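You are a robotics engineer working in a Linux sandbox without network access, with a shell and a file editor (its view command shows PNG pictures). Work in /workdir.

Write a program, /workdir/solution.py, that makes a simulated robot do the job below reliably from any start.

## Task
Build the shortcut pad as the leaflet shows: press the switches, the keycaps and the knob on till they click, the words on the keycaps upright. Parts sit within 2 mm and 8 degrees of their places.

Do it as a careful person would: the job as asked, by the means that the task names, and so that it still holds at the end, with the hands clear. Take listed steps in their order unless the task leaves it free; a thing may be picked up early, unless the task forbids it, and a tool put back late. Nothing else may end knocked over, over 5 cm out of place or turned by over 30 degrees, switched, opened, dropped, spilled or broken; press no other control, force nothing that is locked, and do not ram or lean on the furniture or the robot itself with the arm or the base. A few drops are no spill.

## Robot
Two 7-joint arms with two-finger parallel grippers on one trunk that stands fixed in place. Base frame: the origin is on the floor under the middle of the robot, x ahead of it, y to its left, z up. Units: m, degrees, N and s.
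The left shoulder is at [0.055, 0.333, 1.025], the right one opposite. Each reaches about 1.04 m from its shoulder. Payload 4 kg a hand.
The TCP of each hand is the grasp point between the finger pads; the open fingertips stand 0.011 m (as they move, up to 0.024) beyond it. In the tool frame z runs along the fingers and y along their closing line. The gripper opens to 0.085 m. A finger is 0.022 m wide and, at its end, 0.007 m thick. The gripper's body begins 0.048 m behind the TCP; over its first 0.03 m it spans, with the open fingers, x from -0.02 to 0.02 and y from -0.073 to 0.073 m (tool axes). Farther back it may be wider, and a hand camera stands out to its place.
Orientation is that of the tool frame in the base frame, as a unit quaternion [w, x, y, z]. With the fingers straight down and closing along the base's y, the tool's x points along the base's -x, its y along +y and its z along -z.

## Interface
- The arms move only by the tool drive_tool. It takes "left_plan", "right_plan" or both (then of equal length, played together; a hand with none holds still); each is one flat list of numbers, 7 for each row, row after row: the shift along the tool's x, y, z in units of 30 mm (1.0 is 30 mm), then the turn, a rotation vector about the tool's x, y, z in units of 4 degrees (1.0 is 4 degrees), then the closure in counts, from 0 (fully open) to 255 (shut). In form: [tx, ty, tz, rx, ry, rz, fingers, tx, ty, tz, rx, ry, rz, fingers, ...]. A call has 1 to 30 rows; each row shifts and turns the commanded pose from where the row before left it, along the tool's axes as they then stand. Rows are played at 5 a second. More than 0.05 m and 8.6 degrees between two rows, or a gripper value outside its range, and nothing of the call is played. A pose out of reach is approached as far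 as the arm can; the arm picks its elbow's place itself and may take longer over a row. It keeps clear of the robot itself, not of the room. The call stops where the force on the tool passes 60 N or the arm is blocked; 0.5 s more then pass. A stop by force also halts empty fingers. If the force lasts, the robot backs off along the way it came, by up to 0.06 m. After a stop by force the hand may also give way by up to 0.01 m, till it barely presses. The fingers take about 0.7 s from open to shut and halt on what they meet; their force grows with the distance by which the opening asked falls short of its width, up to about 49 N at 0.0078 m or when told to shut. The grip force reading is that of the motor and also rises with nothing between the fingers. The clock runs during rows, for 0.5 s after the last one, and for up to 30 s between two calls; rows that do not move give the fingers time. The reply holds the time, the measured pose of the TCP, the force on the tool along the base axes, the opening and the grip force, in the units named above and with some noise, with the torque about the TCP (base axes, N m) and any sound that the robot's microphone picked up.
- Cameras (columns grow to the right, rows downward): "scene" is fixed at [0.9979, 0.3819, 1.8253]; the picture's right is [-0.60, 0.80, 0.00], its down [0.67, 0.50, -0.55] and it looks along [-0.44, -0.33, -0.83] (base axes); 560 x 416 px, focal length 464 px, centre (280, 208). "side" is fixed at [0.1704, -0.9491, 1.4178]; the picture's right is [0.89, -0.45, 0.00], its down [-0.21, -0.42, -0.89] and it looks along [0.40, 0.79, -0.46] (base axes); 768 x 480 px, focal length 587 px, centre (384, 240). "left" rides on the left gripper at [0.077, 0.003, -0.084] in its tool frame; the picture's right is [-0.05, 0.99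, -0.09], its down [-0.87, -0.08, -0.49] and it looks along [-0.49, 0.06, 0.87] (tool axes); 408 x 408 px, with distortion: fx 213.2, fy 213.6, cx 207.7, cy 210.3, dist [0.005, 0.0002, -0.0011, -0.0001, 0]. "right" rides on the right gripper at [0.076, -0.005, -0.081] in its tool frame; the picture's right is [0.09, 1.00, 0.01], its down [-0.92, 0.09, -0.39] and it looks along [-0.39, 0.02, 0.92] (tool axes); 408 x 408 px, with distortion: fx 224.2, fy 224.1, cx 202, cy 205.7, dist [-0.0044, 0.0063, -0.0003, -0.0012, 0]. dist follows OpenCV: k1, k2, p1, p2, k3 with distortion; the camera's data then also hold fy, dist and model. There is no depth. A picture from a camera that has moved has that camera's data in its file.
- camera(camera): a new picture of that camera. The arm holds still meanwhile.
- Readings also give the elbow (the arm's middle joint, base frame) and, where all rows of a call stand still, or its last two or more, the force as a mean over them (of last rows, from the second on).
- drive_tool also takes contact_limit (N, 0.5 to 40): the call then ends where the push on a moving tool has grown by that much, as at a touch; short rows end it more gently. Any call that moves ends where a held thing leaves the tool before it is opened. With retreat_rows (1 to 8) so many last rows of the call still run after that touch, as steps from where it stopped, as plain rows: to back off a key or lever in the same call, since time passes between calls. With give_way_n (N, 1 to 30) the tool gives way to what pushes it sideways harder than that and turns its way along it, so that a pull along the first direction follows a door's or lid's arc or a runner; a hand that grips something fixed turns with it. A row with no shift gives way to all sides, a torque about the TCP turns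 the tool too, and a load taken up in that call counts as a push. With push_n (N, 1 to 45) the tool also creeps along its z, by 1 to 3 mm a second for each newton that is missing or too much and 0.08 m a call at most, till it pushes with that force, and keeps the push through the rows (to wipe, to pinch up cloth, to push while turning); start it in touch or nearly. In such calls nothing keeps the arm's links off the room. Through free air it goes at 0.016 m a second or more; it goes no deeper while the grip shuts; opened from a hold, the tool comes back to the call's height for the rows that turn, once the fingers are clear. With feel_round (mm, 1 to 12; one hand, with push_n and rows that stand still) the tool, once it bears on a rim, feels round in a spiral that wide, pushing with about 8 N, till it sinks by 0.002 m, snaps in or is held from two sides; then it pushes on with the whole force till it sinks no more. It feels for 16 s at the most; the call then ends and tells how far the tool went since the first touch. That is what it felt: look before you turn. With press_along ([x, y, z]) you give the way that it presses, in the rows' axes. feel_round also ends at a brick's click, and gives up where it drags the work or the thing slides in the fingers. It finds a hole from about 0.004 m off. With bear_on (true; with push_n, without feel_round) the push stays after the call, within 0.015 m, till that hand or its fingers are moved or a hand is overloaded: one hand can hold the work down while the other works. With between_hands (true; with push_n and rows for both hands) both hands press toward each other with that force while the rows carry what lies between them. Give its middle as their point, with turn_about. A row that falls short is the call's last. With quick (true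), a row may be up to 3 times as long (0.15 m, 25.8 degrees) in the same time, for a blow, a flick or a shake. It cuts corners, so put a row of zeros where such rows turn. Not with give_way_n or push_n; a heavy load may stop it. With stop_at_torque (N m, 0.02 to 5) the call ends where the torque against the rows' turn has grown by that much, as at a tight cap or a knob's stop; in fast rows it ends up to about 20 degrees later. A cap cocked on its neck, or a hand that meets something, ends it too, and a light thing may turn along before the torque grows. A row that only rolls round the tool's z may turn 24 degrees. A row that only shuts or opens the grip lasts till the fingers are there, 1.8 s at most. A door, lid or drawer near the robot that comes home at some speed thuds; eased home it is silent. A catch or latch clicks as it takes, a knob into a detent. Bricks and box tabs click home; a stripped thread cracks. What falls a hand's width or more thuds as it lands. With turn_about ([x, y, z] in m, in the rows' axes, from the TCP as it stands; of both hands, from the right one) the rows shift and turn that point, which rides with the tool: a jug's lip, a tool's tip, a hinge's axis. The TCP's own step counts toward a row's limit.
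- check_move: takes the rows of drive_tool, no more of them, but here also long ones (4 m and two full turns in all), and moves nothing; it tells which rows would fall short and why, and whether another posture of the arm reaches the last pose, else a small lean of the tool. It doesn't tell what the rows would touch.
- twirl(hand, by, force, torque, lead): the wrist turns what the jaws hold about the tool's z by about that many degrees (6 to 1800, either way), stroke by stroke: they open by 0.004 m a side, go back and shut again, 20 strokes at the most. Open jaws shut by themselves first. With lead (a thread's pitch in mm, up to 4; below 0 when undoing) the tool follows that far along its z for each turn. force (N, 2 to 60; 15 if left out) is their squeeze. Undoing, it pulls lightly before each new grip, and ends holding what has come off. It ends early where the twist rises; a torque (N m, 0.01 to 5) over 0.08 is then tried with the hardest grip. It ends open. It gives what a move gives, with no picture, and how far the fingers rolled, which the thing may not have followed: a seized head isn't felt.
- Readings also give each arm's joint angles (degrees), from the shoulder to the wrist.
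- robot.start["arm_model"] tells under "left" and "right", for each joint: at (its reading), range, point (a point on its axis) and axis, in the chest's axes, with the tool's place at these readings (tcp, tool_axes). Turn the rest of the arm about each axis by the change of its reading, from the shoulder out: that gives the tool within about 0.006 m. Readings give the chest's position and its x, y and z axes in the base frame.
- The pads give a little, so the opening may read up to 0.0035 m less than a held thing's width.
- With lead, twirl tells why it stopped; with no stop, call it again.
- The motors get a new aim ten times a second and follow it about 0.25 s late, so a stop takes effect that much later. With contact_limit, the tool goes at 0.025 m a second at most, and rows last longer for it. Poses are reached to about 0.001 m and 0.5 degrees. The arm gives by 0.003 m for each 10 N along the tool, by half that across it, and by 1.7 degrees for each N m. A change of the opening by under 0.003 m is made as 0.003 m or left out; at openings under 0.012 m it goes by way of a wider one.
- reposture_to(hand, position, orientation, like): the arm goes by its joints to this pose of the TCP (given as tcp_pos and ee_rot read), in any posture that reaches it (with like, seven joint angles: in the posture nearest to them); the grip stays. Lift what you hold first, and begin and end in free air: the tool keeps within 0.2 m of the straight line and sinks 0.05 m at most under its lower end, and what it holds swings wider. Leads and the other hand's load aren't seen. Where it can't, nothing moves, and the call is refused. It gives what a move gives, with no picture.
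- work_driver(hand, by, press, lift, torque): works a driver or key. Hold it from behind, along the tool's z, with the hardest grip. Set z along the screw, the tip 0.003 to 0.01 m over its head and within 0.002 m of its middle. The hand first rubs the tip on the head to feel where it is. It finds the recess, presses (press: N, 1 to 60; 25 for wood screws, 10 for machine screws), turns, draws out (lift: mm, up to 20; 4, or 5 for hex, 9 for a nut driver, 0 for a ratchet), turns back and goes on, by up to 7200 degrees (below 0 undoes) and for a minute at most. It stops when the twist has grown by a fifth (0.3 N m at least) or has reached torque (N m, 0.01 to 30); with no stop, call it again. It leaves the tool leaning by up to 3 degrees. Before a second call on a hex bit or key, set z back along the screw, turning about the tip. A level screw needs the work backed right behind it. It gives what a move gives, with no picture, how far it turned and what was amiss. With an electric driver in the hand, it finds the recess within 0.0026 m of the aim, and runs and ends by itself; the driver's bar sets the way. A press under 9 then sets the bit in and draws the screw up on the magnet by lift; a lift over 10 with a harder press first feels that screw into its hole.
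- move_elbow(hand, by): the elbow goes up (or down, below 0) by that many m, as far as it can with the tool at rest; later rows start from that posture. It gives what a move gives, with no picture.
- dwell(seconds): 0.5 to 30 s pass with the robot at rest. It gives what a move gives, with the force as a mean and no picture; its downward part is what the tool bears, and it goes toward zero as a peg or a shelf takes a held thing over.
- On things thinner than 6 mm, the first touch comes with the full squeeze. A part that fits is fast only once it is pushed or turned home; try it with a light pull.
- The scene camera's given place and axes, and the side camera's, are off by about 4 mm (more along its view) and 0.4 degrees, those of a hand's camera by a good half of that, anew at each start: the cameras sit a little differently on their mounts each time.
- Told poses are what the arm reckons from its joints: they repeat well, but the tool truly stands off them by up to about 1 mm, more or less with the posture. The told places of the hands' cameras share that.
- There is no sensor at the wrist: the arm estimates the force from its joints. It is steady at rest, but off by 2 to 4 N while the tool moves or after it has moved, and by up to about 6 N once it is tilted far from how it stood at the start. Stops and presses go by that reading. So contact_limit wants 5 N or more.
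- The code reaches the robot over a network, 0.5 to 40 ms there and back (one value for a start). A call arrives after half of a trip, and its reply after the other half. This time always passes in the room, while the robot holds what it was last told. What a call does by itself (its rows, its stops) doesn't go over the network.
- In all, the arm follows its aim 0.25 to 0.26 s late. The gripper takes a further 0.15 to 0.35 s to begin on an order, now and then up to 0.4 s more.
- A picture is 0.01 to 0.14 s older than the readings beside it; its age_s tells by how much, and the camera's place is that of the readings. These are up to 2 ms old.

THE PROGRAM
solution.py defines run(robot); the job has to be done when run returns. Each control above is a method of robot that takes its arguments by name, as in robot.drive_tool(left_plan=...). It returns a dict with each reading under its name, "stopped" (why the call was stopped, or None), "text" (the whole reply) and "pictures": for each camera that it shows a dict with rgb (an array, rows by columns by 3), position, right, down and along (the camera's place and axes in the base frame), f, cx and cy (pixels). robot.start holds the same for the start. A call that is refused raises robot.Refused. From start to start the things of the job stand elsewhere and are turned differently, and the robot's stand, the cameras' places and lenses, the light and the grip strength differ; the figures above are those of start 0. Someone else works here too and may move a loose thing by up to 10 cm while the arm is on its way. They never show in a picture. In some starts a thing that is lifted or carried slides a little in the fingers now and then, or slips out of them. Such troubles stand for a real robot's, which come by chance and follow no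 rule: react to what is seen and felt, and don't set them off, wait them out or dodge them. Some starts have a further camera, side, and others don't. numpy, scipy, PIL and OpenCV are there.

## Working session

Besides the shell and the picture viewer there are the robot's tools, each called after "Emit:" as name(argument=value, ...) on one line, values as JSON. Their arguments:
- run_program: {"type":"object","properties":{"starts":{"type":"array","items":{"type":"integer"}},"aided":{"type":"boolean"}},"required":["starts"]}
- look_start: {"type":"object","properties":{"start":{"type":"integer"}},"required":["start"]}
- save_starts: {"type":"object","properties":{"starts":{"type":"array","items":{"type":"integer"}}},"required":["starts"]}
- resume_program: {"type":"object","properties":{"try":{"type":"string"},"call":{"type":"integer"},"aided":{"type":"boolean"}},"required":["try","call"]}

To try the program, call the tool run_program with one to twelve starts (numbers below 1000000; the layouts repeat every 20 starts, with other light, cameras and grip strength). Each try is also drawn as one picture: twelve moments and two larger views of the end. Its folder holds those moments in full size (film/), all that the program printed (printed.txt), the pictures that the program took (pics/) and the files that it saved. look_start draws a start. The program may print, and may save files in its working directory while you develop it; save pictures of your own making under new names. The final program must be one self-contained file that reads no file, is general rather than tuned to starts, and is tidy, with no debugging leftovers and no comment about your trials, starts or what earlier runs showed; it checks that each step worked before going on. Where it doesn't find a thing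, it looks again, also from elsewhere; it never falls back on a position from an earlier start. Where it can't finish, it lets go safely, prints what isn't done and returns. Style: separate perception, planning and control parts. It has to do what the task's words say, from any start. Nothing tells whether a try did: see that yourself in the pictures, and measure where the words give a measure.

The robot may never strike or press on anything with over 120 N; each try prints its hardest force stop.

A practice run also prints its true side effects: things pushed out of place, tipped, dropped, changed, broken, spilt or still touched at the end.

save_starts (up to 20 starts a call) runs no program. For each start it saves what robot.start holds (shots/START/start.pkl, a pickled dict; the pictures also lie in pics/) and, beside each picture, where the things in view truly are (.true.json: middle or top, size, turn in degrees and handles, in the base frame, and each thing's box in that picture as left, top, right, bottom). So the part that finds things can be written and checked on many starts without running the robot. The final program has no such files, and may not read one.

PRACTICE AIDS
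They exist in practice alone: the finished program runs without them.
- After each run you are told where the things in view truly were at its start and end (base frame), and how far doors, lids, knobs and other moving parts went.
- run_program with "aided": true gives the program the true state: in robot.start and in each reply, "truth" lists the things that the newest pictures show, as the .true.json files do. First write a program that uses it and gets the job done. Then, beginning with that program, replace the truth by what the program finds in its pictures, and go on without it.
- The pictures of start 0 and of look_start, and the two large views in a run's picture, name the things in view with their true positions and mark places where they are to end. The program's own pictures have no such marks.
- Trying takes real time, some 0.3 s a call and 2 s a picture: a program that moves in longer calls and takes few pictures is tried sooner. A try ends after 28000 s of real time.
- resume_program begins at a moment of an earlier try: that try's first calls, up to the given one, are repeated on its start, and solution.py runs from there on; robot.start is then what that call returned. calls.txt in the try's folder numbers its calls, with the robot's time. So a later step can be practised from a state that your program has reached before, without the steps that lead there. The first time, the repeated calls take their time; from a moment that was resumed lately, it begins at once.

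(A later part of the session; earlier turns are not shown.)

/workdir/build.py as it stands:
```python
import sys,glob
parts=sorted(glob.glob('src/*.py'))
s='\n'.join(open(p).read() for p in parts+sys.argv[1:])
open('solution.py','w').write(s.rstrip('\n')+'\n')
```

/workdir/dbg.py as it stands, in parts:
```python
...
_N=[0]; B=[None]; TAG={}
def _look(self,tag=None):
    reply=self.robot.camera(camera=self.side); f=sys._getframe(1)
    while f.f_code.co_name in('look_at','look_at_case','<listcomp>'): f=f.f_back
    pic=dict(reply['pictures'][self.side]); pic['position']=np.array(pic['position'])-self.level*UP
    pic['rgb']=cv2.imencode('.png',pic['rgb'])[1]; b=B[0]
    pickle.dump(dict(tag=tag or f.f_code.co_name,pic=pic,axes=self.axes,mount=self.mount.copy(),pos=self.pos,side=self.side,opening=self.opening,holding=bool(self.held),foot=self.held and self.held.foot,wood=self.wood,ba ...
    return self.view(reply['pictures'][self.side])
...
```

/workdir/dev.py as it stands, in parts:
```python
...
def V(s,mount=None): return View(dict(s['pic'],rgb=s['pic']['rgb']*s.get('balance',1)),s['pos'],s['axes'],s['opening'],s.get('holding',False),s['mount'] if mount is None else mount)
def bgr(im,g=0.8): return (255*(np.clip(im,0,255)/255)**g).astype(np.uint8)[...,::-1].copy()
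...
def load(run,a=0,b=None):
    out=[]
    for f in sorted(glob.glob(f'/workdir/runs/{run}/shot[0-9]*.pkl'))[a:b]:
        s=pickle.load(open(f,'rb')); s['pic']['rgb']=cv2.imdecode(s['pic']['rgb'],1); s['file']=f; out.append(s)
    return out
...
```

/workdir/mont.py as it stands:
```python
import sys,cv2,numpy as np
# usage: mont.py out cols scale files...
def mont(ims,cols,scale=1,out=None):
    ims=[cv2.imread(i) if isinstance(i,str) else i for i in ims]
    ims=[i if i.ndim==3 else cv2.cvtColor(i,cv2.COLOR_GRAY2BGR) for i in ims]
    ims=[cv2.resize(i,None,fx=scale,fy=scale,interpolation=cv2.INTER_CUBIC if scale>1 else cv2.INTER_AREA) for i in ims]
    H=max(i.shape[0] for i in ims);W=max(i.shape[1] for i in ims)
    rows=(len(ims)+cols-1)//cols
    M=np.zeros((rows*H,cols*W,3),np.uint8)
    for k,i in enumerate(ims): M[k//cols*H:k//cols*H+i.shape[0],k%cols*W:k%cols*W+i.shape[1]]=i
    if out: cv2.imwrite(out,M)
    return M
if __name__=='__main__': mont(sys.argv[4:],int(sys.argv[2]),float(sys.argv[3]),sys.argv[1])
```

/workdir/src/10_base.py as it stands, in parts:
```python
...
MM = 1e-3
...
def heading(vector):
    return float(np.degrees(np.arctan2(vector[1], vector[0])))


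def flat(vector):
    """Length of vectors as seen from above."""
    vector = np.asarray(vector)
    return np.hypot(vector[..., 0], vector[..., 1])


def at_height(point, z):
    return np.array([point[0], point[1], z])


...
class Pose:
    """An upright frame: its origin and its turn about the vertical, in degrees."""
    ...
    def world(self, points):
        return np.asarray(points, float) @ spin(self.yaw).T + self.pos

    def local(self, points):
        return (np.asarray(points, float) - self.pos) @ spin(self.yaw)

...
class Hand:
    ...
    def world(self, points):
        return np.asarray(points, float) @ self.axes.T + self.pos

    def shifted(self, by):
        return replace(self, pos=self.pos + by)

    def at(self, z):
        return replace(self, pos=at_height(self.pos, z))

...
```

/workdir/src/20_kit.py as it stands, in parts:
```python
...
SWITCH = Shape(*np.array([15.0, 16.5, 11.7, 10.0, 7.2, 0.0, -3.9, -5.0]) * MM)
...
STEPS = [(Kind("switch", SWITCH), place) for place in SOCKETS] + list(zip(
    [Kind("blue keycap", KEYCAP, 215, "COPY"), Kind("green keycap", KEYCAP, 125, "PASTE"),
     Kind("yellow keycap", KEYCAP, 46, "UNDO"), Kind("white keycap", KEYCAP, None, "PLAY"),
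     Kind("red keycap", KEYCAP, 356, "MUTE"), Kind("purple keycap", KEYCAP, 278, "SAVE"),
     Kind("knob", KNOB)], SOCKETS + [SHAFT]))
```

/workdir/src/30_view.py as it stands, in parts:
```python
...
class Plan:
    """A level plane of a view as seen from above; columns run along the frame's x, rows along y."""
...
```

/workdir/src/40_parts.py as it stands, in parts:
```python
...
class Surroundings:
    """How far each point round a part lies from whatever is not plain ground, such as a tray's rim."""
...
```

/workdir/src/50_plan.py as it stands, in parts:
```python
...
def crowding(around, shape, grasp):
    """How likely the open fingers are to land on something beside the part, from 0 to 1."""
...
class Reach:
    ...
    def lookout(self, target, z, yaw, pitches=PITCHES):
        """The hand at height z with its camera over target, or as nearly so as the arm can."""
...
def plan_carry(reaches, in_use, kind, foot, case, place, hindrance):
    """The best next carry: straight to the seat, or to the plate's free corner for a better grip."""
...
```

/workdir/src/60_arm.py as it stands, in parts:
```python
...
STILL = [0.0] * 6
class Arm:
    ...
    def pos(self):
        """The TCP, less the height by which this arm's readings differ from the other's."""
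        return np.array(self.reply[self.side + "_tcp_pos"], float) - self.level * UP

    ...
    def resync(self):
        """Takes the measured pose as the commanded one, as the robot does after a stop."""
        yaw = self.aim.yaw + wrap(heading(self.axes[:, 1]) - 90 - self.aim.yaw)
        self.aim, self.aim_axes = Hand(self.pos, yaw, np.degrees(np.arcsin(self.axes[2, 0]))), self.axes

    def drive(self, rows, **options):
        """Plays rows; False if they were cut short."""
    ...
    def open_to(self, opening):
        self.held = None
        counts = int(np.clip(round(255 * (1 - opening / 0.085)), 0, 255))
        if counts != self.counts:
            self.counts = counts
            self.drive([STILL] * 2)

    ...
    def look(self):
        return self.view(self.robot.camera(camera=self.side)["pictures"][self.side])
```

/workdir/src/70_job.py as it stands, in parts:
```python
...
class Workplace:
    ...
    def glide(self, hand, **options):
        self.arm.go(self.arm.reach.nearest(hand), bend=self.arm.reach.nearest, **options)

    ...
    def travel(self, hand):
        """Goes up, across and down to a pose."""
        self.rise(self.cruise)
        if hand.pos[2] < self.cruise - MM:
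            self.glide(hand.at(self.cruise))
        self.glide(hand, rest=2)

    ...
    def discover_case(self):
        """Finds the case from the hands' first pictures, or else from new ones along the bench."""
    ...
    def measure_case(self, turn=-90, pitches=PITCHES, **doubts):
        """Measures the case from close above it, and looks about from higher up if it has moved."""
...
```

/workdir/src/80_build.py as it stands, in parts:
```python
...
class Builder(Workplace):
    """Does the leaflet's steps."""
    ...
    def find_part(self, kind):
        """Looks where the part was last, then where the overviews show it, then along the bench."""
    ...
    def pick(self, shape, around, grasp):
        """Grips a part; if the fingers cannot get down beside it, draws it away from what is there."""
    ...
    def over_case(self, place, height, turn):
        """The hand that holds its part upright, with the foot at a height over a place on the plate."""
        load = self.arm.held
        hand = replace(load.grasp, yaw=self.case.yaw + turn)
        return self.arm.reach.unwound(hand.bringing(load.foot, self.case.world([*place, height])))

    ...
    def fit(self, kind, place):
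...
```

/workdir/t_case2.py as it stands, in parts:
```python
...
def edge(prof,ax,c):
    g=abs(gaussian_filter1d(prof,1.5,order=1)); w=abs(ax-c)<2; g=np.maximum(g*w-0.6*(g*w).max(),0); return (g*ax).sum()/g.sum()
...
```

View /workdir/pics/a.png

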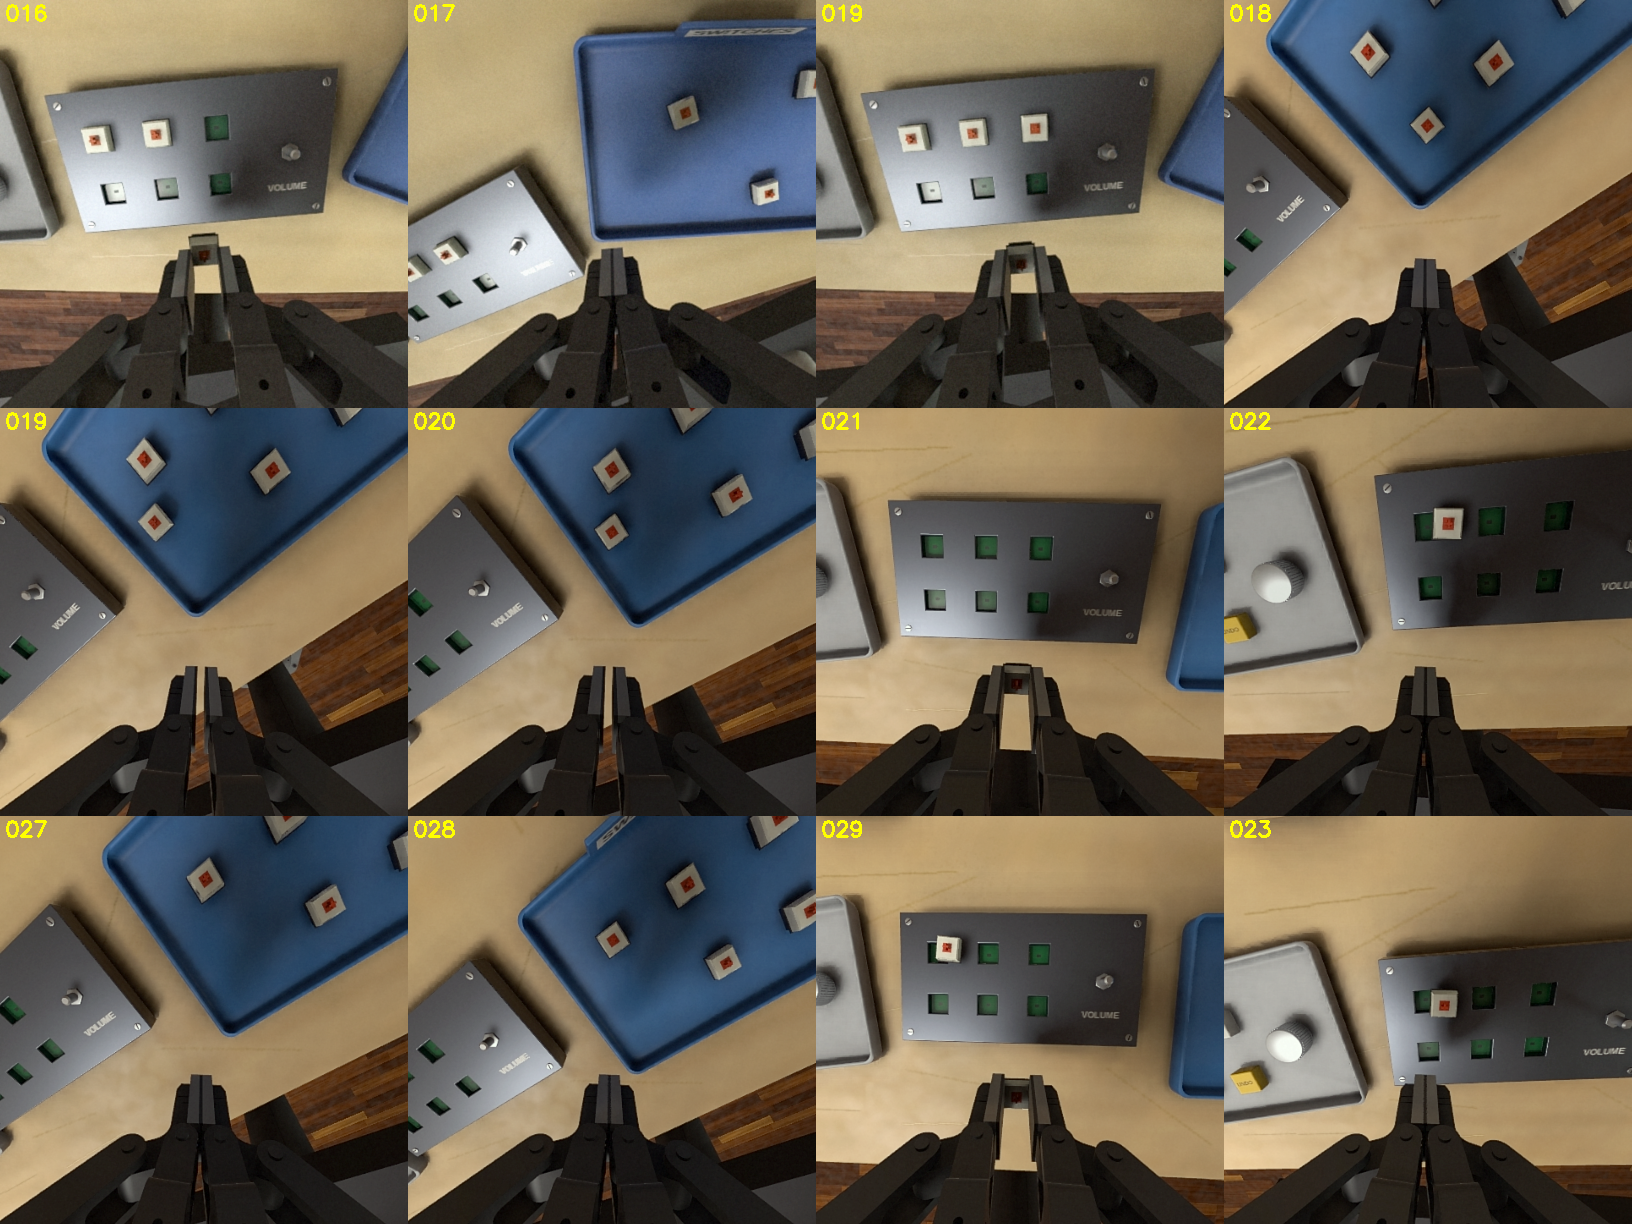

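```bash
cd /workdir
cat > drop.py <<'EOF'

def _drop(b,kind,place,rng):
    foot,view=b.find_part(kind); around=Surroundings(view,kind.shape,foot)
    carry=plan_carry([b.arm.reach],b.arm.reach,kind,foot,b.case,place,lambda g:8*crowding(around,kind.shape,g))
    b.pick(kind.shape,around,carry.grasp); arm=b.arm
    b.measure_case(carry.turn,[carry.grasp.pitch])
    there=b.over_case(place,0,carry.turn).at(b.cruise); d=at_height(there.pos-arm.pos,0); d/=flat(d)
    point=there.shifted(-d*rng.uniform(0,0.045))
    if rng.random()<0.2:
        e=b.case.world([np.sign(b.case.local(foot.pos)[0])*rng.uniform(0.085,0.125),rng.uniform(-.04,.04),0]); point=replace(there,pos=at_height(e,b.cruise))
    b.glide(point.shifted(-d*0.04)); step=[*(arm.aim_axes.T@d*0.02/0.03),0,0,0]
    c=int(255*(1-(arm.opening+5*MM)/0.085)); arm.held=None; arm.counts=c
    arm.reply=b.robot.drive_tool(**{arm.side+'_plan':[float(v) for v in step+[255]+step+[c]+(step if rng.random()<.5 else STILL)+[c]+STILL+[c]]}); arm.resync()
    arm.drive([STILL]*2); arm.resync(); arm.open_to(0.0)
    p=at_height(point.pos,b.case.pos[2]); TAG.update(drop=p,kind=kind.name,place=place,filled=list(b.filled))
    yaw=heading(b.middle-[0.25,0,0]-p)
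    for o in ((0,0),(-.06,0),(-.02,.075),(.025,0),(-.02,-.075)):
        b.travel(arm.reach.lookout(Pose(p,yaw).world([*o,0]),b.case.pos[2]+0.06,yaw)); arm.look('ring')
    T=b.robot.camera(camera='scene').get('truth'); pickle.dump(T,open('truth%03d.pkl'%(_N[0]-1),'wb'))
    print('DROP',kind.name,(b.case.local(p)/MM).round()[:2].tolist(),[((b.case.local(t['centre'])/MM).round().tolist(),t.get('tilt')) for t in T if kind.name in t['name'] and 'tray' not in t['name'] and 'centre' in t and flat(t['centre']-p)<.06 and all(flat(b.case.local(t['centre'])[:2]-f)>.003 or kind.shape is not SWITCH for f in b.filled)])
    b.leads=[]
def run(robot):
    rng=np.random.default_rng(int(robot.start['pictures']['left']['rgb'].sum())); b=Builder(robot)
    _s=Builder.sightings
    Builder.sightings=lambda s,*a:[f for f in _s(s,*a) if abs(s.case.local(f[1].pos)[0])>0.135]
    try:
        b.discover_case()
        n=int(rng.choice([1,2,3,6,6,7,8,9,9])); last=6 if n<6 else 13
        for k,p in STEPS[:n]: b.fit(k,p)
        for k,p in STEPS[n:last]:
            for _ in range(2):
                try: _drop(b,k,p,rng); break
                except Missing: break
                except Trouble: pass
    except Exception: print(traceback.format_exc())
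    print('END','\n'*3000)
EOF
python3 build.py dbg.py drop.py && python3 -c "import solution"
```

```text
(no output)
```

Emit:
run_program(starts=[40,44,46,47,48,49,50,53,54,57], aided=true)

```text
start 40: the program ran to its end; ended at 536 s after 360 calls; force stops 0; side effects: none; picture: runs/019_start40/film.png
truly, at the start (base frame, m): shortcut pad case middle [0.582, 0.119, 0.875], turned -79.0 degrees; key switch middle [0.66, -0.029, 0.872], turned -116.0 degrees; key switch middle [0.65, -0.086, 0.872], turned -177.0 degrees; key switch middle [0.677, -0.125, 0.872], turned -42.0 degrees; key switch middle [0.612, -0.074, 0.872], turned -35.0 degrees; key switch middle [0.586, -0.099, 0.872], turned -81.0 degrees; key switch middle [0.622, -0.155, 0.872], turned -106.0 degrees; blue keycap middle [0.566, 0.458, 0.869], turned -102.0 degrees; green keycap middle [0.631, 0.371, 0.869], turned 143.0 degrees; yellow keycap middle [0.567, 0.397, 0.869], turned -88.0 degrees; white keycap middle [0.582, 0.361, 0.869], turned -41.0 degrees; red keycap middle [0.621, 0.423, 0.869], turned 100.0 degrees; purple keycap middle [0.538, 0.426, 0.869], turned 147.0 degrees; volume knob middle [0.613, 0.329, 0.872], turned 114.0 degrees; shortcut pad leaflet middle [0.679, -0.429, 1.001], turned -83.0 degrees; keycap tray middle [0.599, 0.391, 0.874], turned -64.0 degrees
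truly, at the end (base frame, m): shortcut pad case middle [0.582, 0.119, 0.875], turned -79.0 degrees; key switch middle [0.603, 0.108, 0.882], turned -169.0 degrees; key switch middle [0.59, 0.181, 0.882], turned -170.0 degrees; key switch middle [0.56, 0.138, 0.882], turned 101.0 degrees; key switch middle [0.596, 0.145, 0.882], turned -79.0 degrees; key switch middle [0.553, 0.174, 0.882], turned 101.0 degrees; key switch middle [0.567, 0.102, 0.882], turned 100.0 degrees; blue keycap middle [0.59, 0.181, 0.893], turned -80.0 degrees; green keycap middle [0.596, 0.145, 0.893], turned -79.0 degrees; yellow keycap middle [0.603, 0.108, 0.893], turned -80.0 degrees; white keycap middle [0.568, 0.155, 0.889], turned -6.0 degrees; red keycap middle [0.562, 0.165, 0.896], turned -80.0 degrees; purple keycap middle [0.576, 0.235, 0.865], turned 67.0 degrees; volume knob middle [0.56, 0.084, 0.892], turned 127.0 degrees; sleeved wire on its holder middle [0.738, 0.235, 0.869], turned -58.0 degrees; keycap tray middle [0.599, 0.391, 0.874], turned -64.0 degrees

start 44: the program ran to its end; ended at 573 s after 372 calls; force stops 0; side effects: kp cap purple on the floor; picture: runs/019_start44/film.png
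truly, at the start (base frame, m): shortcut pad case middle [0.513, -0.049, 0.877], turned -108.0 degrees; key switch middle [0.571, -0.21, 0.874], turned -135.0 degrees; key switch middle [0.547, -0.245, 0.874], turned 34.0 degrees; key switch middle [0.569, -0.328, 0.874], turned -114.0 degrees; key switch middle [0.503, -0.225, 0.874], turned 45.0 degrees; key switch middle [0.523, -0.279, 0.874], turned 159.0 degrees; key switch middle [0.508, -0.31, 0.874], turned -94.0 degrees; blue keycap middle [0.631, 0.253, 0.87], turned -56.0 degrees; green keycap middle [0.635, 0.133, 0.87], turned -158.0 degrees; yellow keycap middle [0.576, 0.205, 0.87], turned 150.0 degrees; white keycap middle [0.548, 0.167, 0.87], turned 53.0 degrees; red keycap middle [0.612, 0.195, 0.87], turned -85.0 degrees; purple keycap middle [0.574, 0.249, 0.87], turned 88.0 degrees; volume knob middle [0.562, 0.084, 0.873], turned 116.0 degrees; keycap tray middle [0.598, 0.166, 0.876], turned -99.0 degrees; switch tray middle [0.543, -0.262, 0.877], turned -86.0 degrees
truly, at the end (base frame, m): shortcut pad case middle [0.514, -0.051, 0.877], turned -108.0 degrees; key switch middle [0.492, -0.059, 0.884], turned -108.0 degrees; key switch middle [0.527, -0.07, 0.884], turned 72.0 degrees; key switch middle [0.539, -0.035, 0.884], turned -108.0 degrees; key switch middle [0.503, -0.024, 0.884], turned 72.0 degrees; key switch middle [0.55, 0.0, 0.884], turned 162.0 degrees; key switch middle [0.515, 0.012, 0.884], turned -18.0 degrees; blue keycap middle [0.55, 0.0, 0.894], turned -107.0 degrees; green keycap middle [0.586, -0.087, 0.866], turned -167.0 degrees; yellow keycap middle [0.528, -0.11, 0.886], turned 97.0 degrees; white keycap middle [0.572, 0.038, 0.871], turned 26.0 degrees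; red keycap middle [0.529, 0.047, 0.871], turned -106.0 degrees; purple keycap middle [0.013, -0.452, 0.011], turned 135.0 degrees; volume knob middle [0.484, -0.08, 0.889], turned 157.0 degrees; keycap tray middle [0.598, 0.166, 0.876], turned -99.0 degrees; switch tray middle [0.543, -0.262, 0.877], turned -86.0 degrees

start 46: the program ran to its end; ended at 340 s after 240 calls; force stops 0; side effects: none; picture: runs/019_start46/film.png
truly, at the start (base frame, m): shortcut pad case middle [0.6, -0.121, 0.873], turned -96.0 degrees; key switch middle [0.635, -0.28, 0.87], turned 169.0 degrees; key switch middle [0.608, -0.322, 0.87], turned -100.0 degrees; key switch middle [0.581, -0.4, 0.87], turned -28.0 degrees; key switch middle [0.567, -0.261, 0.87], turned -144.0 degrees; key switch middle [0.557, -0.304, 0.87], turned -171.0 degrees; key switch middle [0.529, -0.35, 0.87], turned 166.0 degrees; blue keycap middle [0.592, 0.107, 0.867], turned 46.0 degrees; green keycap middle [0.673, 0.12, 0.867], turned -52.0 degrees; yellow keycap middle [0.605, 0.179, 0.867], turned 85.0 degrees; white keycap middle [0.654, 0.073, 0.867], turned -161.0 degrees; red keycap middle [0.673, 0.186, 0.867], turned -116.0 degrees; purple keycap middle [0.624, 0.137, 0.867], turned -105.0 degrees; volume knob middle [0.609, 0.04, 0.87], turned 69.0 degrees; keycap tray middle [0.636, 0.106, 0.873], turned -97.0 degrees; switch tray middle [0.574, -0.337, 0.871], turned -119.0 degrees
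truly, at the end (base frame, m): shortcut pad case middle [0.686, -0.121, 0.873], turned -84.0 degrees; key switch middle [0.698, -0.06, 0.88], turned 96.0 degrees; key switch middle [0.706, -0.133, 0.88], turned -84.0 degrees; key switch middle [0.661, -0.064, 0.88], turned -174.0 degrees; key switch middle [0.567, -0.261, 0.87], turned -144.0 degrees; key switch middle [0.702, -0.097, 0.88], turned -174.0 degrees; key switch middle [0.665, -0.1, 0.88], turned -174.0 degrees; blue keycap middle [0.592, 0.107, 0.867], turned 46.0 degrees; green keycap middle [0.673, 0.12, 0.867], turned -52.0 degrees; yellow keycap middle [0.605, 0.179, 0.867], turned 85.0 degrees; white keycap middle [0.654, 0.073, 0.867], turned -161.0 degrees; red keycap middle [0.673, 0.186, 0.867], turned -116.0 degrees; purple keycap middle [0.624, 0.137, 0.867], turned -105.0 degrees; volume knob middle [0.609, 0.04, 0.87], turned 69.0 degrees; keycap tray middle [0.636, 0.106, 0.873], turned -97.0 degrees; sleeved wire on its holder middle [0.773, -0.017, 0.867], turned -92.0 degrees

start 47: the program ran to its end; ended at 723 s after 466 calls; force stops 0; side effects: none; picture: runs/019_start47/film.png
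truly, at the start (base frame, m): shortcut pad case middle [0.566, 0.09, 0.882], turned -60.0 degrees; key switch middle [0.612, -0.079, 0.879], turned 117.0 degrees; key switch middle [0.62, -0.122, 0.879], turned -86.0 degrees; key switch middle [0.62, -0.163, 0.879], turned -27.0 degrees; key switch middle [0.566, -0.074, 0.879], turned -145.0 degrees; key switch middle [0.573, -0.105, 0.879], turned 99.0 degrees; key switch middle [0.563, -0.156, 0.879], turned -12.0 degrees; blue keycap middle [0.475, 0.407, 0.876], turned 40.0 degrees; green keycap middle [0.461, 0.319, 0.876], turned 138.0 degrees; yellow keycap middle [0.471, 0.361, 0.876], turned 159.0 degrees; white keycap middle [0.495, 0.333, 0.876], turned 124.0 degrees; red keycap middle [0.4, 0.392, 0.876], turned -62.0 degrees; purple keycap middle [0.418, 0.332, 0.876], turned -17.0 degrees; volume knob middle [0.503, 0.286, 0.879], turned -117.0 degrees; keycap tray middle [0.471, 0.335, 0.882], turned -60.0 degrees; switch tray middle [0.597, -0.117, 0.882], turned -74.0 degrees
truly, at the end (base frame, m): shortcut pad case middle [0.568, 0.09, 0.882], turned -61.0 degrees; key switch middle [0.573, 0.12, 0.889], turned 120.0 degrees; key switch middle [0.555, 0.152, 0.889], turned -61.0 degrees; key switch middle [0.559, 0.069, 0.889], turned -61.0 degrees; key switch middle [0.541, 0.102, 0.889], turned -150.0 degrees; key switch middle [0.591, 0.087, 0.889], turned 30.0 degrees; key switch middle [0.523, 0.134, 0.889], turned -151.0 degrees; blue keycap middle [0.555, 0.152, 0.9], turned -61.0 degrees; green keycap middle [0.573, 0.12, 0.9], turned -61.0 degrees; yellow keycap middle [0.552, 0.119, 0.896], turned 124.0 degrees; white keycap middle [0.508, 0.188, 0.872], turned -65.0 degrees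; red keycap middle [0.4, 0.392, 0.876], turned -62.0 degrees; purple keycap middle [0.418, 0.332, 0.876], turned -17.0 degrees; volume knob middle [0.54, 0.209, 0.88], turned -146.0 degrees; keycap tray middle [0.471, 0.335, 0.882], turned -60.0 degrees; sleeved wire on its holder middle [0.654, 0.293, 0.876], turned -81.0 degrees
truly, parts that move: hot air gun trigger slides from 0 (shut) to 9 (open) mm: -0 at the start, -0 to -0 on the way, -0 at the end

start 48: the program ran to its end; ended at 501 s after 346 calls; force stops 2, the hardest at 66 N; side effects: kp switch is still touched; kp switch does not stay where it was left; picture: runs/019_start48/film.png
truly, at the start (base frame, m): shortcut pad case middle [0.573, -0.033, 0.882], turned -72.0 degrees; key switch middle [0.598, -0.182, 0.878], turned 141.0 degrees; key switch middle [0.627, -0.24, 0.878], turned 60.0 degrees; key switch middle [0.594, -0.279, 0.878], turned -174.0 degrees; key switch middle [0.558, -0.208, 0.878], turned 73.0 degrees; key switch middle [0.569, -0.256, 0.878], turned 64.0 degrees; key switch middle [0.543, -0.307, 0.878], turned 179.0 degrees; blue keycap middle [0.594, 0.238, 0.875], turned 106.0 degrees; green keycap middle [0.551, 0.233, 0.875], turned 79.0 degrees; yellow keycap middle [0.623, 0.192, 0.875], turned -19.0 degrees; white keycap middle [0.564, 0.279, 0.875], turned 46.0 degrees; red keycap middle [0.573, 0.179, 0.875], turned -15.0 degrees; purple keycap middle [0.62, 0.298, 0.875], turned -40.0 degrees; volume knob middle [0.592, 0.139, 0.878], turned -152.0 degrees; keycap tray middle [0.595, 0.217, 0.88], turned -83.0 degrees; switch tray middle [0.588, -0.247, 0.88], turned -92.0 degrees
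truly, at the end (base frame, m): shortcut pad case middle [0.574, -0.031, 0.882], turned -73.0 degrees; key switch middle [0.574, 0.032, 0.889], turned 107.0 degrees; key switch middle [0.585, -0.004, 0.889], turned 107.0 degrees; key switch middle [0.595, -0.039, 0.889], turned -163.0 degrees; key switch middle [0.55, -0.012, 0.891], turned -147.0 degrees; key switch middle [0.539, 0.021, 0.889], turned 107.0 degrees; key switch middle [0.552, -0.014, 0.911], turned -163.0 degrees; blue keycap middle [0.594, 0.238, 0.875], turned 106.0 degrees; green keycap middle [0.551, 0.233, 0.875], turned 79.0 degrees; yellow keycap middle [0.623, 0.192, 0.875], turned -19.0 degrees; white keycap middle [0.564, 0.279, 0.875], turned 46.0 degrees; red keycap middle [0.573, 0.179, 0.875], turned -15.0 degrees; purple keycap middle [0.62, 0.298, 0.875], turned -40.0 degrees; volume knob middle [0.592, 0.139, 0.878], turned -152.0 degrees; keycap tray middle [0.595, 0.217, 0.88], turned -83.0 degrees; switch tray middle [0.589, -0.246, 0.88], turned -92.0 degrees

start 49: the program ran to its end; ended at 552 s after 390 calls; force stops 0; side effects: kp cap purple on the floor; picture: runs/019_start49/film.png
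truly, at the start (base frame, m): shortcut pad case middle [0.502, -0.108, 0.866], turned -81.0 degrees; key switch middle [0.563, -0.243, 0.863], turned 77.0 degrees; key switch middle [0.542, -0.31, 0.863], turned 28.0 degrees; key switch middle [0.536, -0.37, 0.863], turned 173.0 degrees; key switch middle [0.498, -0.249, 0.863], turned 90.0 degrees; key switch middle [0.506, -0.307, 0.863], turned 91.0 degrees; key switch middle [0.497, -0.344, 0.863], turned 29.0 degrees; blue keycap middle [0.56, 0.23, 0.86], turned -158.0 degrees; green keycap middle [0.509, 0.159, 0.86], turned 6.0 degrees; yellow keycap middle [0.568, 0.113, 0.86], turned -33.0 degrees; white keycap middle [0.505, 0.118, 0.86], turned 171.0 degrees; red keycap middle [0.509, 0.206, 0.86], turned 109.0 degrees; purple keycap middle [0.55, 0.188, 0.86], turned 16.0 degrees; volume knob middle [0.567, 0.052, 0.863], turned 28.0 degrees; keycap tray middle [0.546, 0.144, 0.866], turned -77.0 degrees; sleeved wire on its holder middle [0.684, 0.003, 0.86], turned -145.0 degrees
truly, at the end (base frame, m): shortcut pad case middle [0.498, -0.106, 0.866], turned -81.0 degrees; key switch middle [0.482, -0.123, 0.873], turned 99.0 degrees; key switch middle [0.519, -0.117, 0.873], turned 9.0 degrees; key switch middle [0.471, -0.05, 0.873], turned 99.0 degrees; key switch middle [0.507, -0.044, 0.873], turned 9.0 degrees; key switch middle [0.513, -0.08, 0.873], turned 99.0 degrees; key switch middle [0.476, -0.086, 0.873], turned 9.0 degrees; blue keycap middle [0.489, -0.004, 0.856], turned -81.0 degrees; green keycap middle [0.491, -0.069, 0.877], turned -74.0 degrees; yellow keycap middle [0.504, -0.104, 0.88], turned 164.0 degrees; white keycap middle [0.479, -0.026, 0.876], turned -80.0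 degrees; red keycap middle [0.46, -0.095, 0.879], turned -80.0 degrees; purple keycap middle [-0.599, -0.587, -0.004], turned 170.0 degrees; volume knob middle [0.493, -0.151, 0.879], turned 5.0 degrees; keycap tray middle [0.546, 0.144, 0.866], turned -77.0 degrees; sleeved wire on its holder middle [0.684, 0.003, 0.86], turned -145.0 degrees

start 50: the program ran to its end; ended at 500 s after 364 calls; force stops 0; side effects: kp cap red on the floor; picture: runs/019_start50/film.png
truly, at the start (base frame, m): shortcut pad case middle [0.546, -0.067, 0.869], turned -74.0 degrees; key switch middle [0.62, -0.221, 0.865], turned -40.0 degrees; key switch middle [0.601, -0.269, 0.865], turned -136.0 degrees; key switch middle [0.596, -0.322, 0.865], turned 4.0 degrees; key switch middle [0.545, -0.215, 0.865], turned -98.0 degrees; key switch middle [0.54, -0.273, 0.865], turned -83.0 degrees; key switch middle [0.553, -0.315, 0.865], turned 61.0 degrees; blue keycap middle [0.57, 0.197, 0.862], turned -27.0 degrees; green keycap middle [0.527, 0.244, 0.862], turned -83.0 degrees; yellow keycap middle [0.57, 0.253, 0.862], turned 65.0 degrees; white keycap middle [0.596, 0.171, 0.862], turned 152.0 degrees; red keycap middle [0.517, 0.193, 0.862], turned -112.0 degrees; purple keycap middle [0.552, 0.145, 0.862], turned -36.0 degrees; volume knob middle [0.556, 0.092, 0.865], turned -97.0 degrees; keycap tray middle [0.567, 0.175, 0.867], turned -86.0 degrees; switch tray middle [0.587, -0.281, 0.867], turned -89.0 degrees
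truly, at the end (base frame, m): shortcut pad case middle [0.546, -0.067, 0.869], turned -74.0 degrees; key switch middle [0.568, -0.075, 0.876], turned -74.0 degrees; key switch middle [0.532, -0.085, 0.876], turned -164.0 degrees; key switch middle [0.522, -0.05, 0.876], turned 15.0 degrees; key switch middle [0.548, -0.004, 0.876], turned -164.0 degrees; key switch middle [0.558, -0.04, 0.876], turned -74.0 degrees; key switch middle [0.512, -0.014, 0.876], turned 106.0 degrees; blue keycap middle [0.53, 0.042, 0.863], turned -139.0 degrees; green keycap middle [0.543, -0.049, 0.882], turned -46.0 degrees; yellow keycap middle [0.532, 0.108, 0.862], turned -68.0 degrees; white keycap middle [0.55, 0.023, 0.878], turned -74.0 degrees; red keycap middle [0.234, -0.282, 0.003], turned -162.0 degrees; purple keycap middle [0.512, -0.083, 0.878], turned -74.0 degrees; volume knob middle [0.557, -0.101, 0.881], turned -140.0 degrees; keycap tray middle [0.567, 0.175, 0.867], turned -86.0 degrees; sleeved wire on its holder middle [0.73, 0.023, 0.863], turned -35.0 degrees

start 53: the program ran to its end; ended at 337 s after 252 calls; force stops 0; side effects: kp switch is still touched; picture: runs/019_start53/film.png
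truly, at the start (base frame, m): shortcut pad case middle [0.627, -0.028, 0.876], turned -74.0 degrees; key switch middle [0.676, -0.192, 0.872], turned -94.0 degrees; key switch middle [0.673, -0.238, 0.872], turned -94.0 degrees; key switch middle [0.67, -0.284, 0.872], turned -94.0 degrees; key switch middle [0.632, -0.189, 0.872], turned -94.0 degrees; key switch middle [0.628, -0.235, 0.872], turned -94.0 degrees; key switch middle [0.625, -0.281, 0.872], turned -94.0 degrees; blue keycap middle [0.559, 0.236, 0.869], turned -88.0 degrees; green keycap middle [0.609, 0.288, 0.869], turned -88.0 degrees; yellow keycap middle [0.56, 0.186, 0.869], turned -88.0 degrees; white keycap middle [0.612, 0.188, 0.869], turned -88.0 degrees; red keycap middle [0.611, 0.238, 0.869], turned -88.0 degrees; purple keycap middle [0.557, 0.286, 0.869], turned -88.0 degrees; volume knob middle [0.59, 0.132, 0.872], turned -88.0 degrees; keycap tray middle [0.588, 0.207, 0.875], turned -88.0 degrees; switch tray middle [0.652, -0.237, 0.875], turned -94.0 degrees
truly, at the end (base frame, m): shortcut pad case middle [0.627, -0.028, 0.876], turned -74.0 degrees; key switch middle [0.633, -0.009, 0.888], turned -68.0 degrees; key switch middle [0.604, -0.011, 0.884], turned -3.0 degrees; key switch middle [0.602, 0.027, 0.888], turned -117.0 degrees; key switch middle [0.656, -0.055, 0.888], turned -32.0 degrees; key switch middle [0.628, 0.035, 0.883], turned -74.0 degrees; key switch middle [0.66, -0.14, 0.868], turned -131.0 degrees; blue keycap middle [0.559, 0.236, 0.869], turned -88.0 degrees; green keycap middle [0.609, 0.288, 0.869], turned -88.0 degrees; yellow keycap middle [0.56, 0.186, 0.869], turned -88.0 degrees; white keycap middle [0.612, 0.188, 0.869], turned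 -88.0 degrees; red keycap middle [0.611, 0.238, 0.869], turned -88.0 degrees; purple keycap middle [0.557, 0.286, 0.869], turned -88.0 degrees; volume knob middle [0.59, 0.132, 0.872], turned -88.0 degrees; switch tray middle [0.652, -0.237, 0.875], turned -94.0 degrees; sleeved wire on its holder middle [0.768, 0.121, 0.87], turned -83.0 degrees

start 54: the program ran to its end; ended at 540 s after 378 calls; force stops 0; side effects: none; picture: runs/019_start54/film.png
truly, at the start (base frame, m): shortcut pad case middle [0.512, -0.106, 0.881], turned -109.0 degrees; key switch middle [0.524, -0.284, 0.878], turned -80.0 degrees; key switch middle [0.524, -0.32, 0.878], turned -174.0 degrees; key switch middle [0.511, -0.361, 0.878], turned -24.0 degrees; key switch middle [0.471, -0.294, 0.878], turned -166.0 degrees; key switch middle [0.474, -0.349, 0.878], turned 152.0 degrees; key switch middle [0.455, -0.397, 0.878], turned -115.0 degrees; blue keycap middle [0.527, 0.19, 0.875], turned 155.0 degrees; green keycap middle [0.593, 0.222, 0.875], turned -90.0 degrees; yellow keycap middle [0.512, 0.124, 0.875], turned 36.0 degrees; white keycap middle [0.561, 0.157, 0.875], turned -127.0 degrees; red keycap middle [0.547, 0.231, 0.875], turned -133.0 degrees; purple keycap middle [0.551, 0.093, 0.875], turned -103.0 degrees; volume knob middle [0.499, 0.074, 0.878], turned -50.0 degrees; switch tray middle [0.497, -0.332, 0.88], turned -81.0 degrees; keycap tray middle [0.534, 0.138, 0.881], turned -113.0 degrees
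truly, at the end (base frame, m): shortcut pad case middle [0.512, -0.106, 0.881], turned -109.0 degrees; key switch middle [0.525, -0.125, 0.888], turned -109.0 degrees; key switch middle [0.55, -0.055, 0.888], turned -19.0 degrees; key switch middle [0.537, -0.09, 0.888], turned 71.0 degrees; key switch middle [0.49, -0.113, 0.888], turned -109.0 degrees; key switch middle [0.502, -0.078, 0.888], turned -109.0 degrees; key switch middle [0.515, -0.043, 0.888], turned -109.0 degrees; blue keycap middle [0.55, -0.055, 0.898], turned -109.0 degrees; green keycap middle [0.476, 0.0, 0.871], turned -114.0 degrees; yellow keycap middle [0.573, 0.001, 0.871], turned -112.0 degrees; white keycap middle [0.505, -0.065, 0.895], turned 68.0 degrees; red keycap middle [0.408, -0.035, 0.871], turned -171.0 degrees; purple keycap middle [0.048, -0.215, 0.051], turned 145.0 degrees; volume knob middle [0.483, -0.142, 0.894], turned -36.0 degrees; keycap tray middle [0.534, 0.138, 0.881], turned -113.0 degrees; switch tray middle [0.504, -0.33, 0.88], turned -79.0 degrees

start 57: the program ran to its end; ended at 260 s after 192 calls; force stops 0; side effects: kp switch on the floor; picture: runs/019_start57/film.png
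truly, at the start (base frame, m): shortcut pad case middle [0.582, 0.089, 0.868], turned -80.0 degrees; key switch middle [0.647, -0.067, 0.865], turned -84.0 degrees; key switch middle [0.653, -0.116, 0.865], turned -84.0 degrees; key switch middle [0.658, -0.164, 0.865], turned -84.0 degrees; key switch middle [0.601, -0.072, 0.865], turned -84.0 degrees; key switch middle [0.606, -0.121, 0.865], turned -84.0 degrees; key switch middle [0.612, -0.17, 0.865], turned -84.0 degrees; blue keycap middle [0.531, 0.349, 0.861], turned -80.0 degrees; green keycap middle [0.575, 0.406, 0.861], turned -80.0 degrees; yellow keycap middle [0.54, 0.302, 0.861], turned -80.0 degrees; white keycap middle [0.591, 0.311, 0.861], turned -80.0 degrees; red keycap middle [0.583, 0.359, 0.861], turned -80.0 degrees; purple keycap middle [0.523, 0.397, 0.861], turned -80.0 degrees; volume knob middle [0.577, 0.254, 0.864], turned -80.0 degrees; switch tray middle [0.632, -0.118, 0.867], turned -84.0 degrees; keycap tray middle [0.564, 0.326, 0.866], turned -80.0 degrees
truly, at the end (base frame, m):
```

```bash
cd /workdir && for d in runs/019*; do echo "== $d"; grep -hE "DROP|TROUBLE|thud|Error" $d/printed.txt | cut -c1-110 | sed 's/\.0//g; s/, /,/g; s/keycap//' | head -12 | tr '\n' ';'; echo; done
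```

```text
== runs/019_start40
DROP white  [-46,-26] [([-38,-8,11],154)];DROP red  [-41,-14] [([-50,-12,18],25)];DROP purple  [-90,7] [([-116,15,-13],0)];DROP knob [29,-25] [([29,-28,14],22)];
== runs/019_start44
DROP green  [-6,16] [];DROP yellow  [21,17] [([51,31,6],180)];DROP white  [-92,21] [];DROP red  [-87,-30] [];     >> t529 heard: thud,thud;DROP purple  [13,-13] [];DROP knob [34,-22] [([36,-20,9],0)];
== runs/019_start46
  TROUBLE #6 t50 the views of the case do not agree;  TROUBLE #59 t340 the switch is not to be found;
== runs/019_start47
  TROUBLE #23 t203 the fingers got no good grip;DROP yellow  [7,-15] [([-33,0,11],90)];DROP white  [-98,-4] [([-115,-4,-13],0)];  TROUBLE #85 t565 the red  is not to be found;  TROUBLE #109 t663 the purple  is not to be found;DROP knob [-100,39] [([-117,34,-5],90)];
== runs/019_start48
  TROUBLE #20 t199 the part slipped out of the fingers;  TROUBLE #29 t238 the right hand did not get to [ 0.551 -014  0.922];  TROUBLE #29 t244 the right hand did not get to [ 0.552 -013  0.945];  TROUBLE #31 t286 the right hand did not get to [ 0.549 -013  0.923];  TROUBLE #31 t291 the right hand did not get to [ 0.551 -011  0.945];  TROUBLE #33 t332 the right hand did not get to [ 0.549 -012  0.923];  TROUBLE #35 t370 the right hand did not get to [ 0.551 -014  0.922];  TROUBLE #35 t376 the right hand did not get to [ 0.553 -013  0.945];  TROUBLE #37 t418 the right hand did not get to [ 0.549 -012  0.923];  TROUBLE #37 t424 the right hand did not get to [ 0.551 -01   0.945];  TROUBLE #39 t461 the right hand did not get to [ 0.549 -012  0.922];  TROUBLE #41 t501 the right hand did not get to [ 0.549 -012  0.923];
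== runs/019_start49
DROP blue  [-86,7] [([-102,7,-14],0)];DROP green  [-64,10] [([-38,-1,7],177)];DROP yellow  [-11,15] [([-1,6,10],155)];DROP white  [-88,-6] [([-82,-7,6],0)];DROP red  [-13,-33] [([-17,-36,9],22)];DROP purple  [13,-22] [];DROP knob [45,-12] [([44,-12,9],0)];
== runs/019_start50
DROP blue  [-71,14] [([-105,15,-9],90)];DROP green  [-15,-6] [([-19,1,10],152)];DROP yellow  [-124,16] [([-172,33,-10],180)];DROP white  [-95,22] [([-86,27,6],0)];DROP red  [-8,-38] [];DROP purple  [6,-36] [([6,-38,6],0)];DROP knob [35,0] [([36,-0,9],0)];
== runs/019_start53
  TROUBLE #12 t78 the part slipped out of the fingers;DROP switch [-18,3] [([-17,11,9],0),([33,20,9],99)];DROP switch [8,-11] [([-17,11,9],0),([-24,-17,5],150),([33,20,9],99)];DROP switch [-42,-27] [([-17,11,9],0),([-23,-18,5],151),([-60,-9,9],0)];DROP switch [90,28] [([33,20,9],99),([117,1,-11],99)];  TROUBLE #61 t276 the case's plate was not felt where it was seen;  TROUBLE #72 t337 the case's plate was not felt where it was seen;
== runs/019_start54
  TROUBLE #17 t165 the fingers got no good grip;DROP green  [-90,-40] [([-87,-70,-13],0)];DROP yellow  [-117,22] [([-121,21,-13],0)];DROP white  [-37,-30] [([-36,-21,11],33)];DROP red  [-0,-49] [];DROP purple  [0,-50] [];DROP knob [40,-17] [([44,-16,10],0)];
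== runs/019_start57
DROP switch [-51,-28] [];DROP switch [-14,-30] [];     >> t252 heard: thud,thud;DROP switch [-0,-51] [];
```

```bash
cd /workdir
cat > /tmp/t.py <<'EOF'
from dev import *
import os
D=[];ims=[]
for d in sorted(glob.glob('runs/019*')):
    r=d[5:]; A=load(r)
    for f in sorted(glob.glob(d+'/truth*.pkl')):
        n=int(f[-7:-4]); S=A[n-4:n+1]; s=S[0]; T=pickle.load(open(f,'rb')); c=Pose(*s['case'])
        prev=[x['true'] for x in D if x['run']==r]
        C=[t for t in T if s['kind'] in t['name'] and 'tray' not in t['name'] and 'centre' in t and flat(t['centre']-s['drop'])<.1 and abs(t['centre'][2]-c.pos[2])<.05 and (s['kind']!='switch' or all(flat(c.local(t['centre'])[:2]-q)>.003 for q in s['filled']) and c.local(t['centre'])[0]<.13 and all(flat(t['centre']-p)>.003 for p in prev))]
        for t in C:
            cs=[u for u in T if 'case' in u['name']][0]
            p=np.array(t['centre'])+[0,0,c.pos[2]-cs['centre'][2]-0.004]
            D.append(dict(run=r,n=n,kind=s['kind'],true=p,tilt=t.get('tilt'),yaw=t['yaw']))
            v=min([V(x) for x in S],key=lambda v:flat(v.pos-p)); im=bgr(Plan(v,Pose(p,c.yaw),(.07,.07),.35*MM).rgb[::-1]); cv2.putText(im,'%d %s'%(len(D)-1,t.get('tilt')),(3,15),0,.5,(0,255,255),1); ims.append(im)
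pickle.dump(D,open('data/drops.pkl','wb')); print(len(D))
mont(ims,8,1,'pics/a.png')
EOF
mkdir -p data; python3 /tmp/t.py
```

```text
31
```

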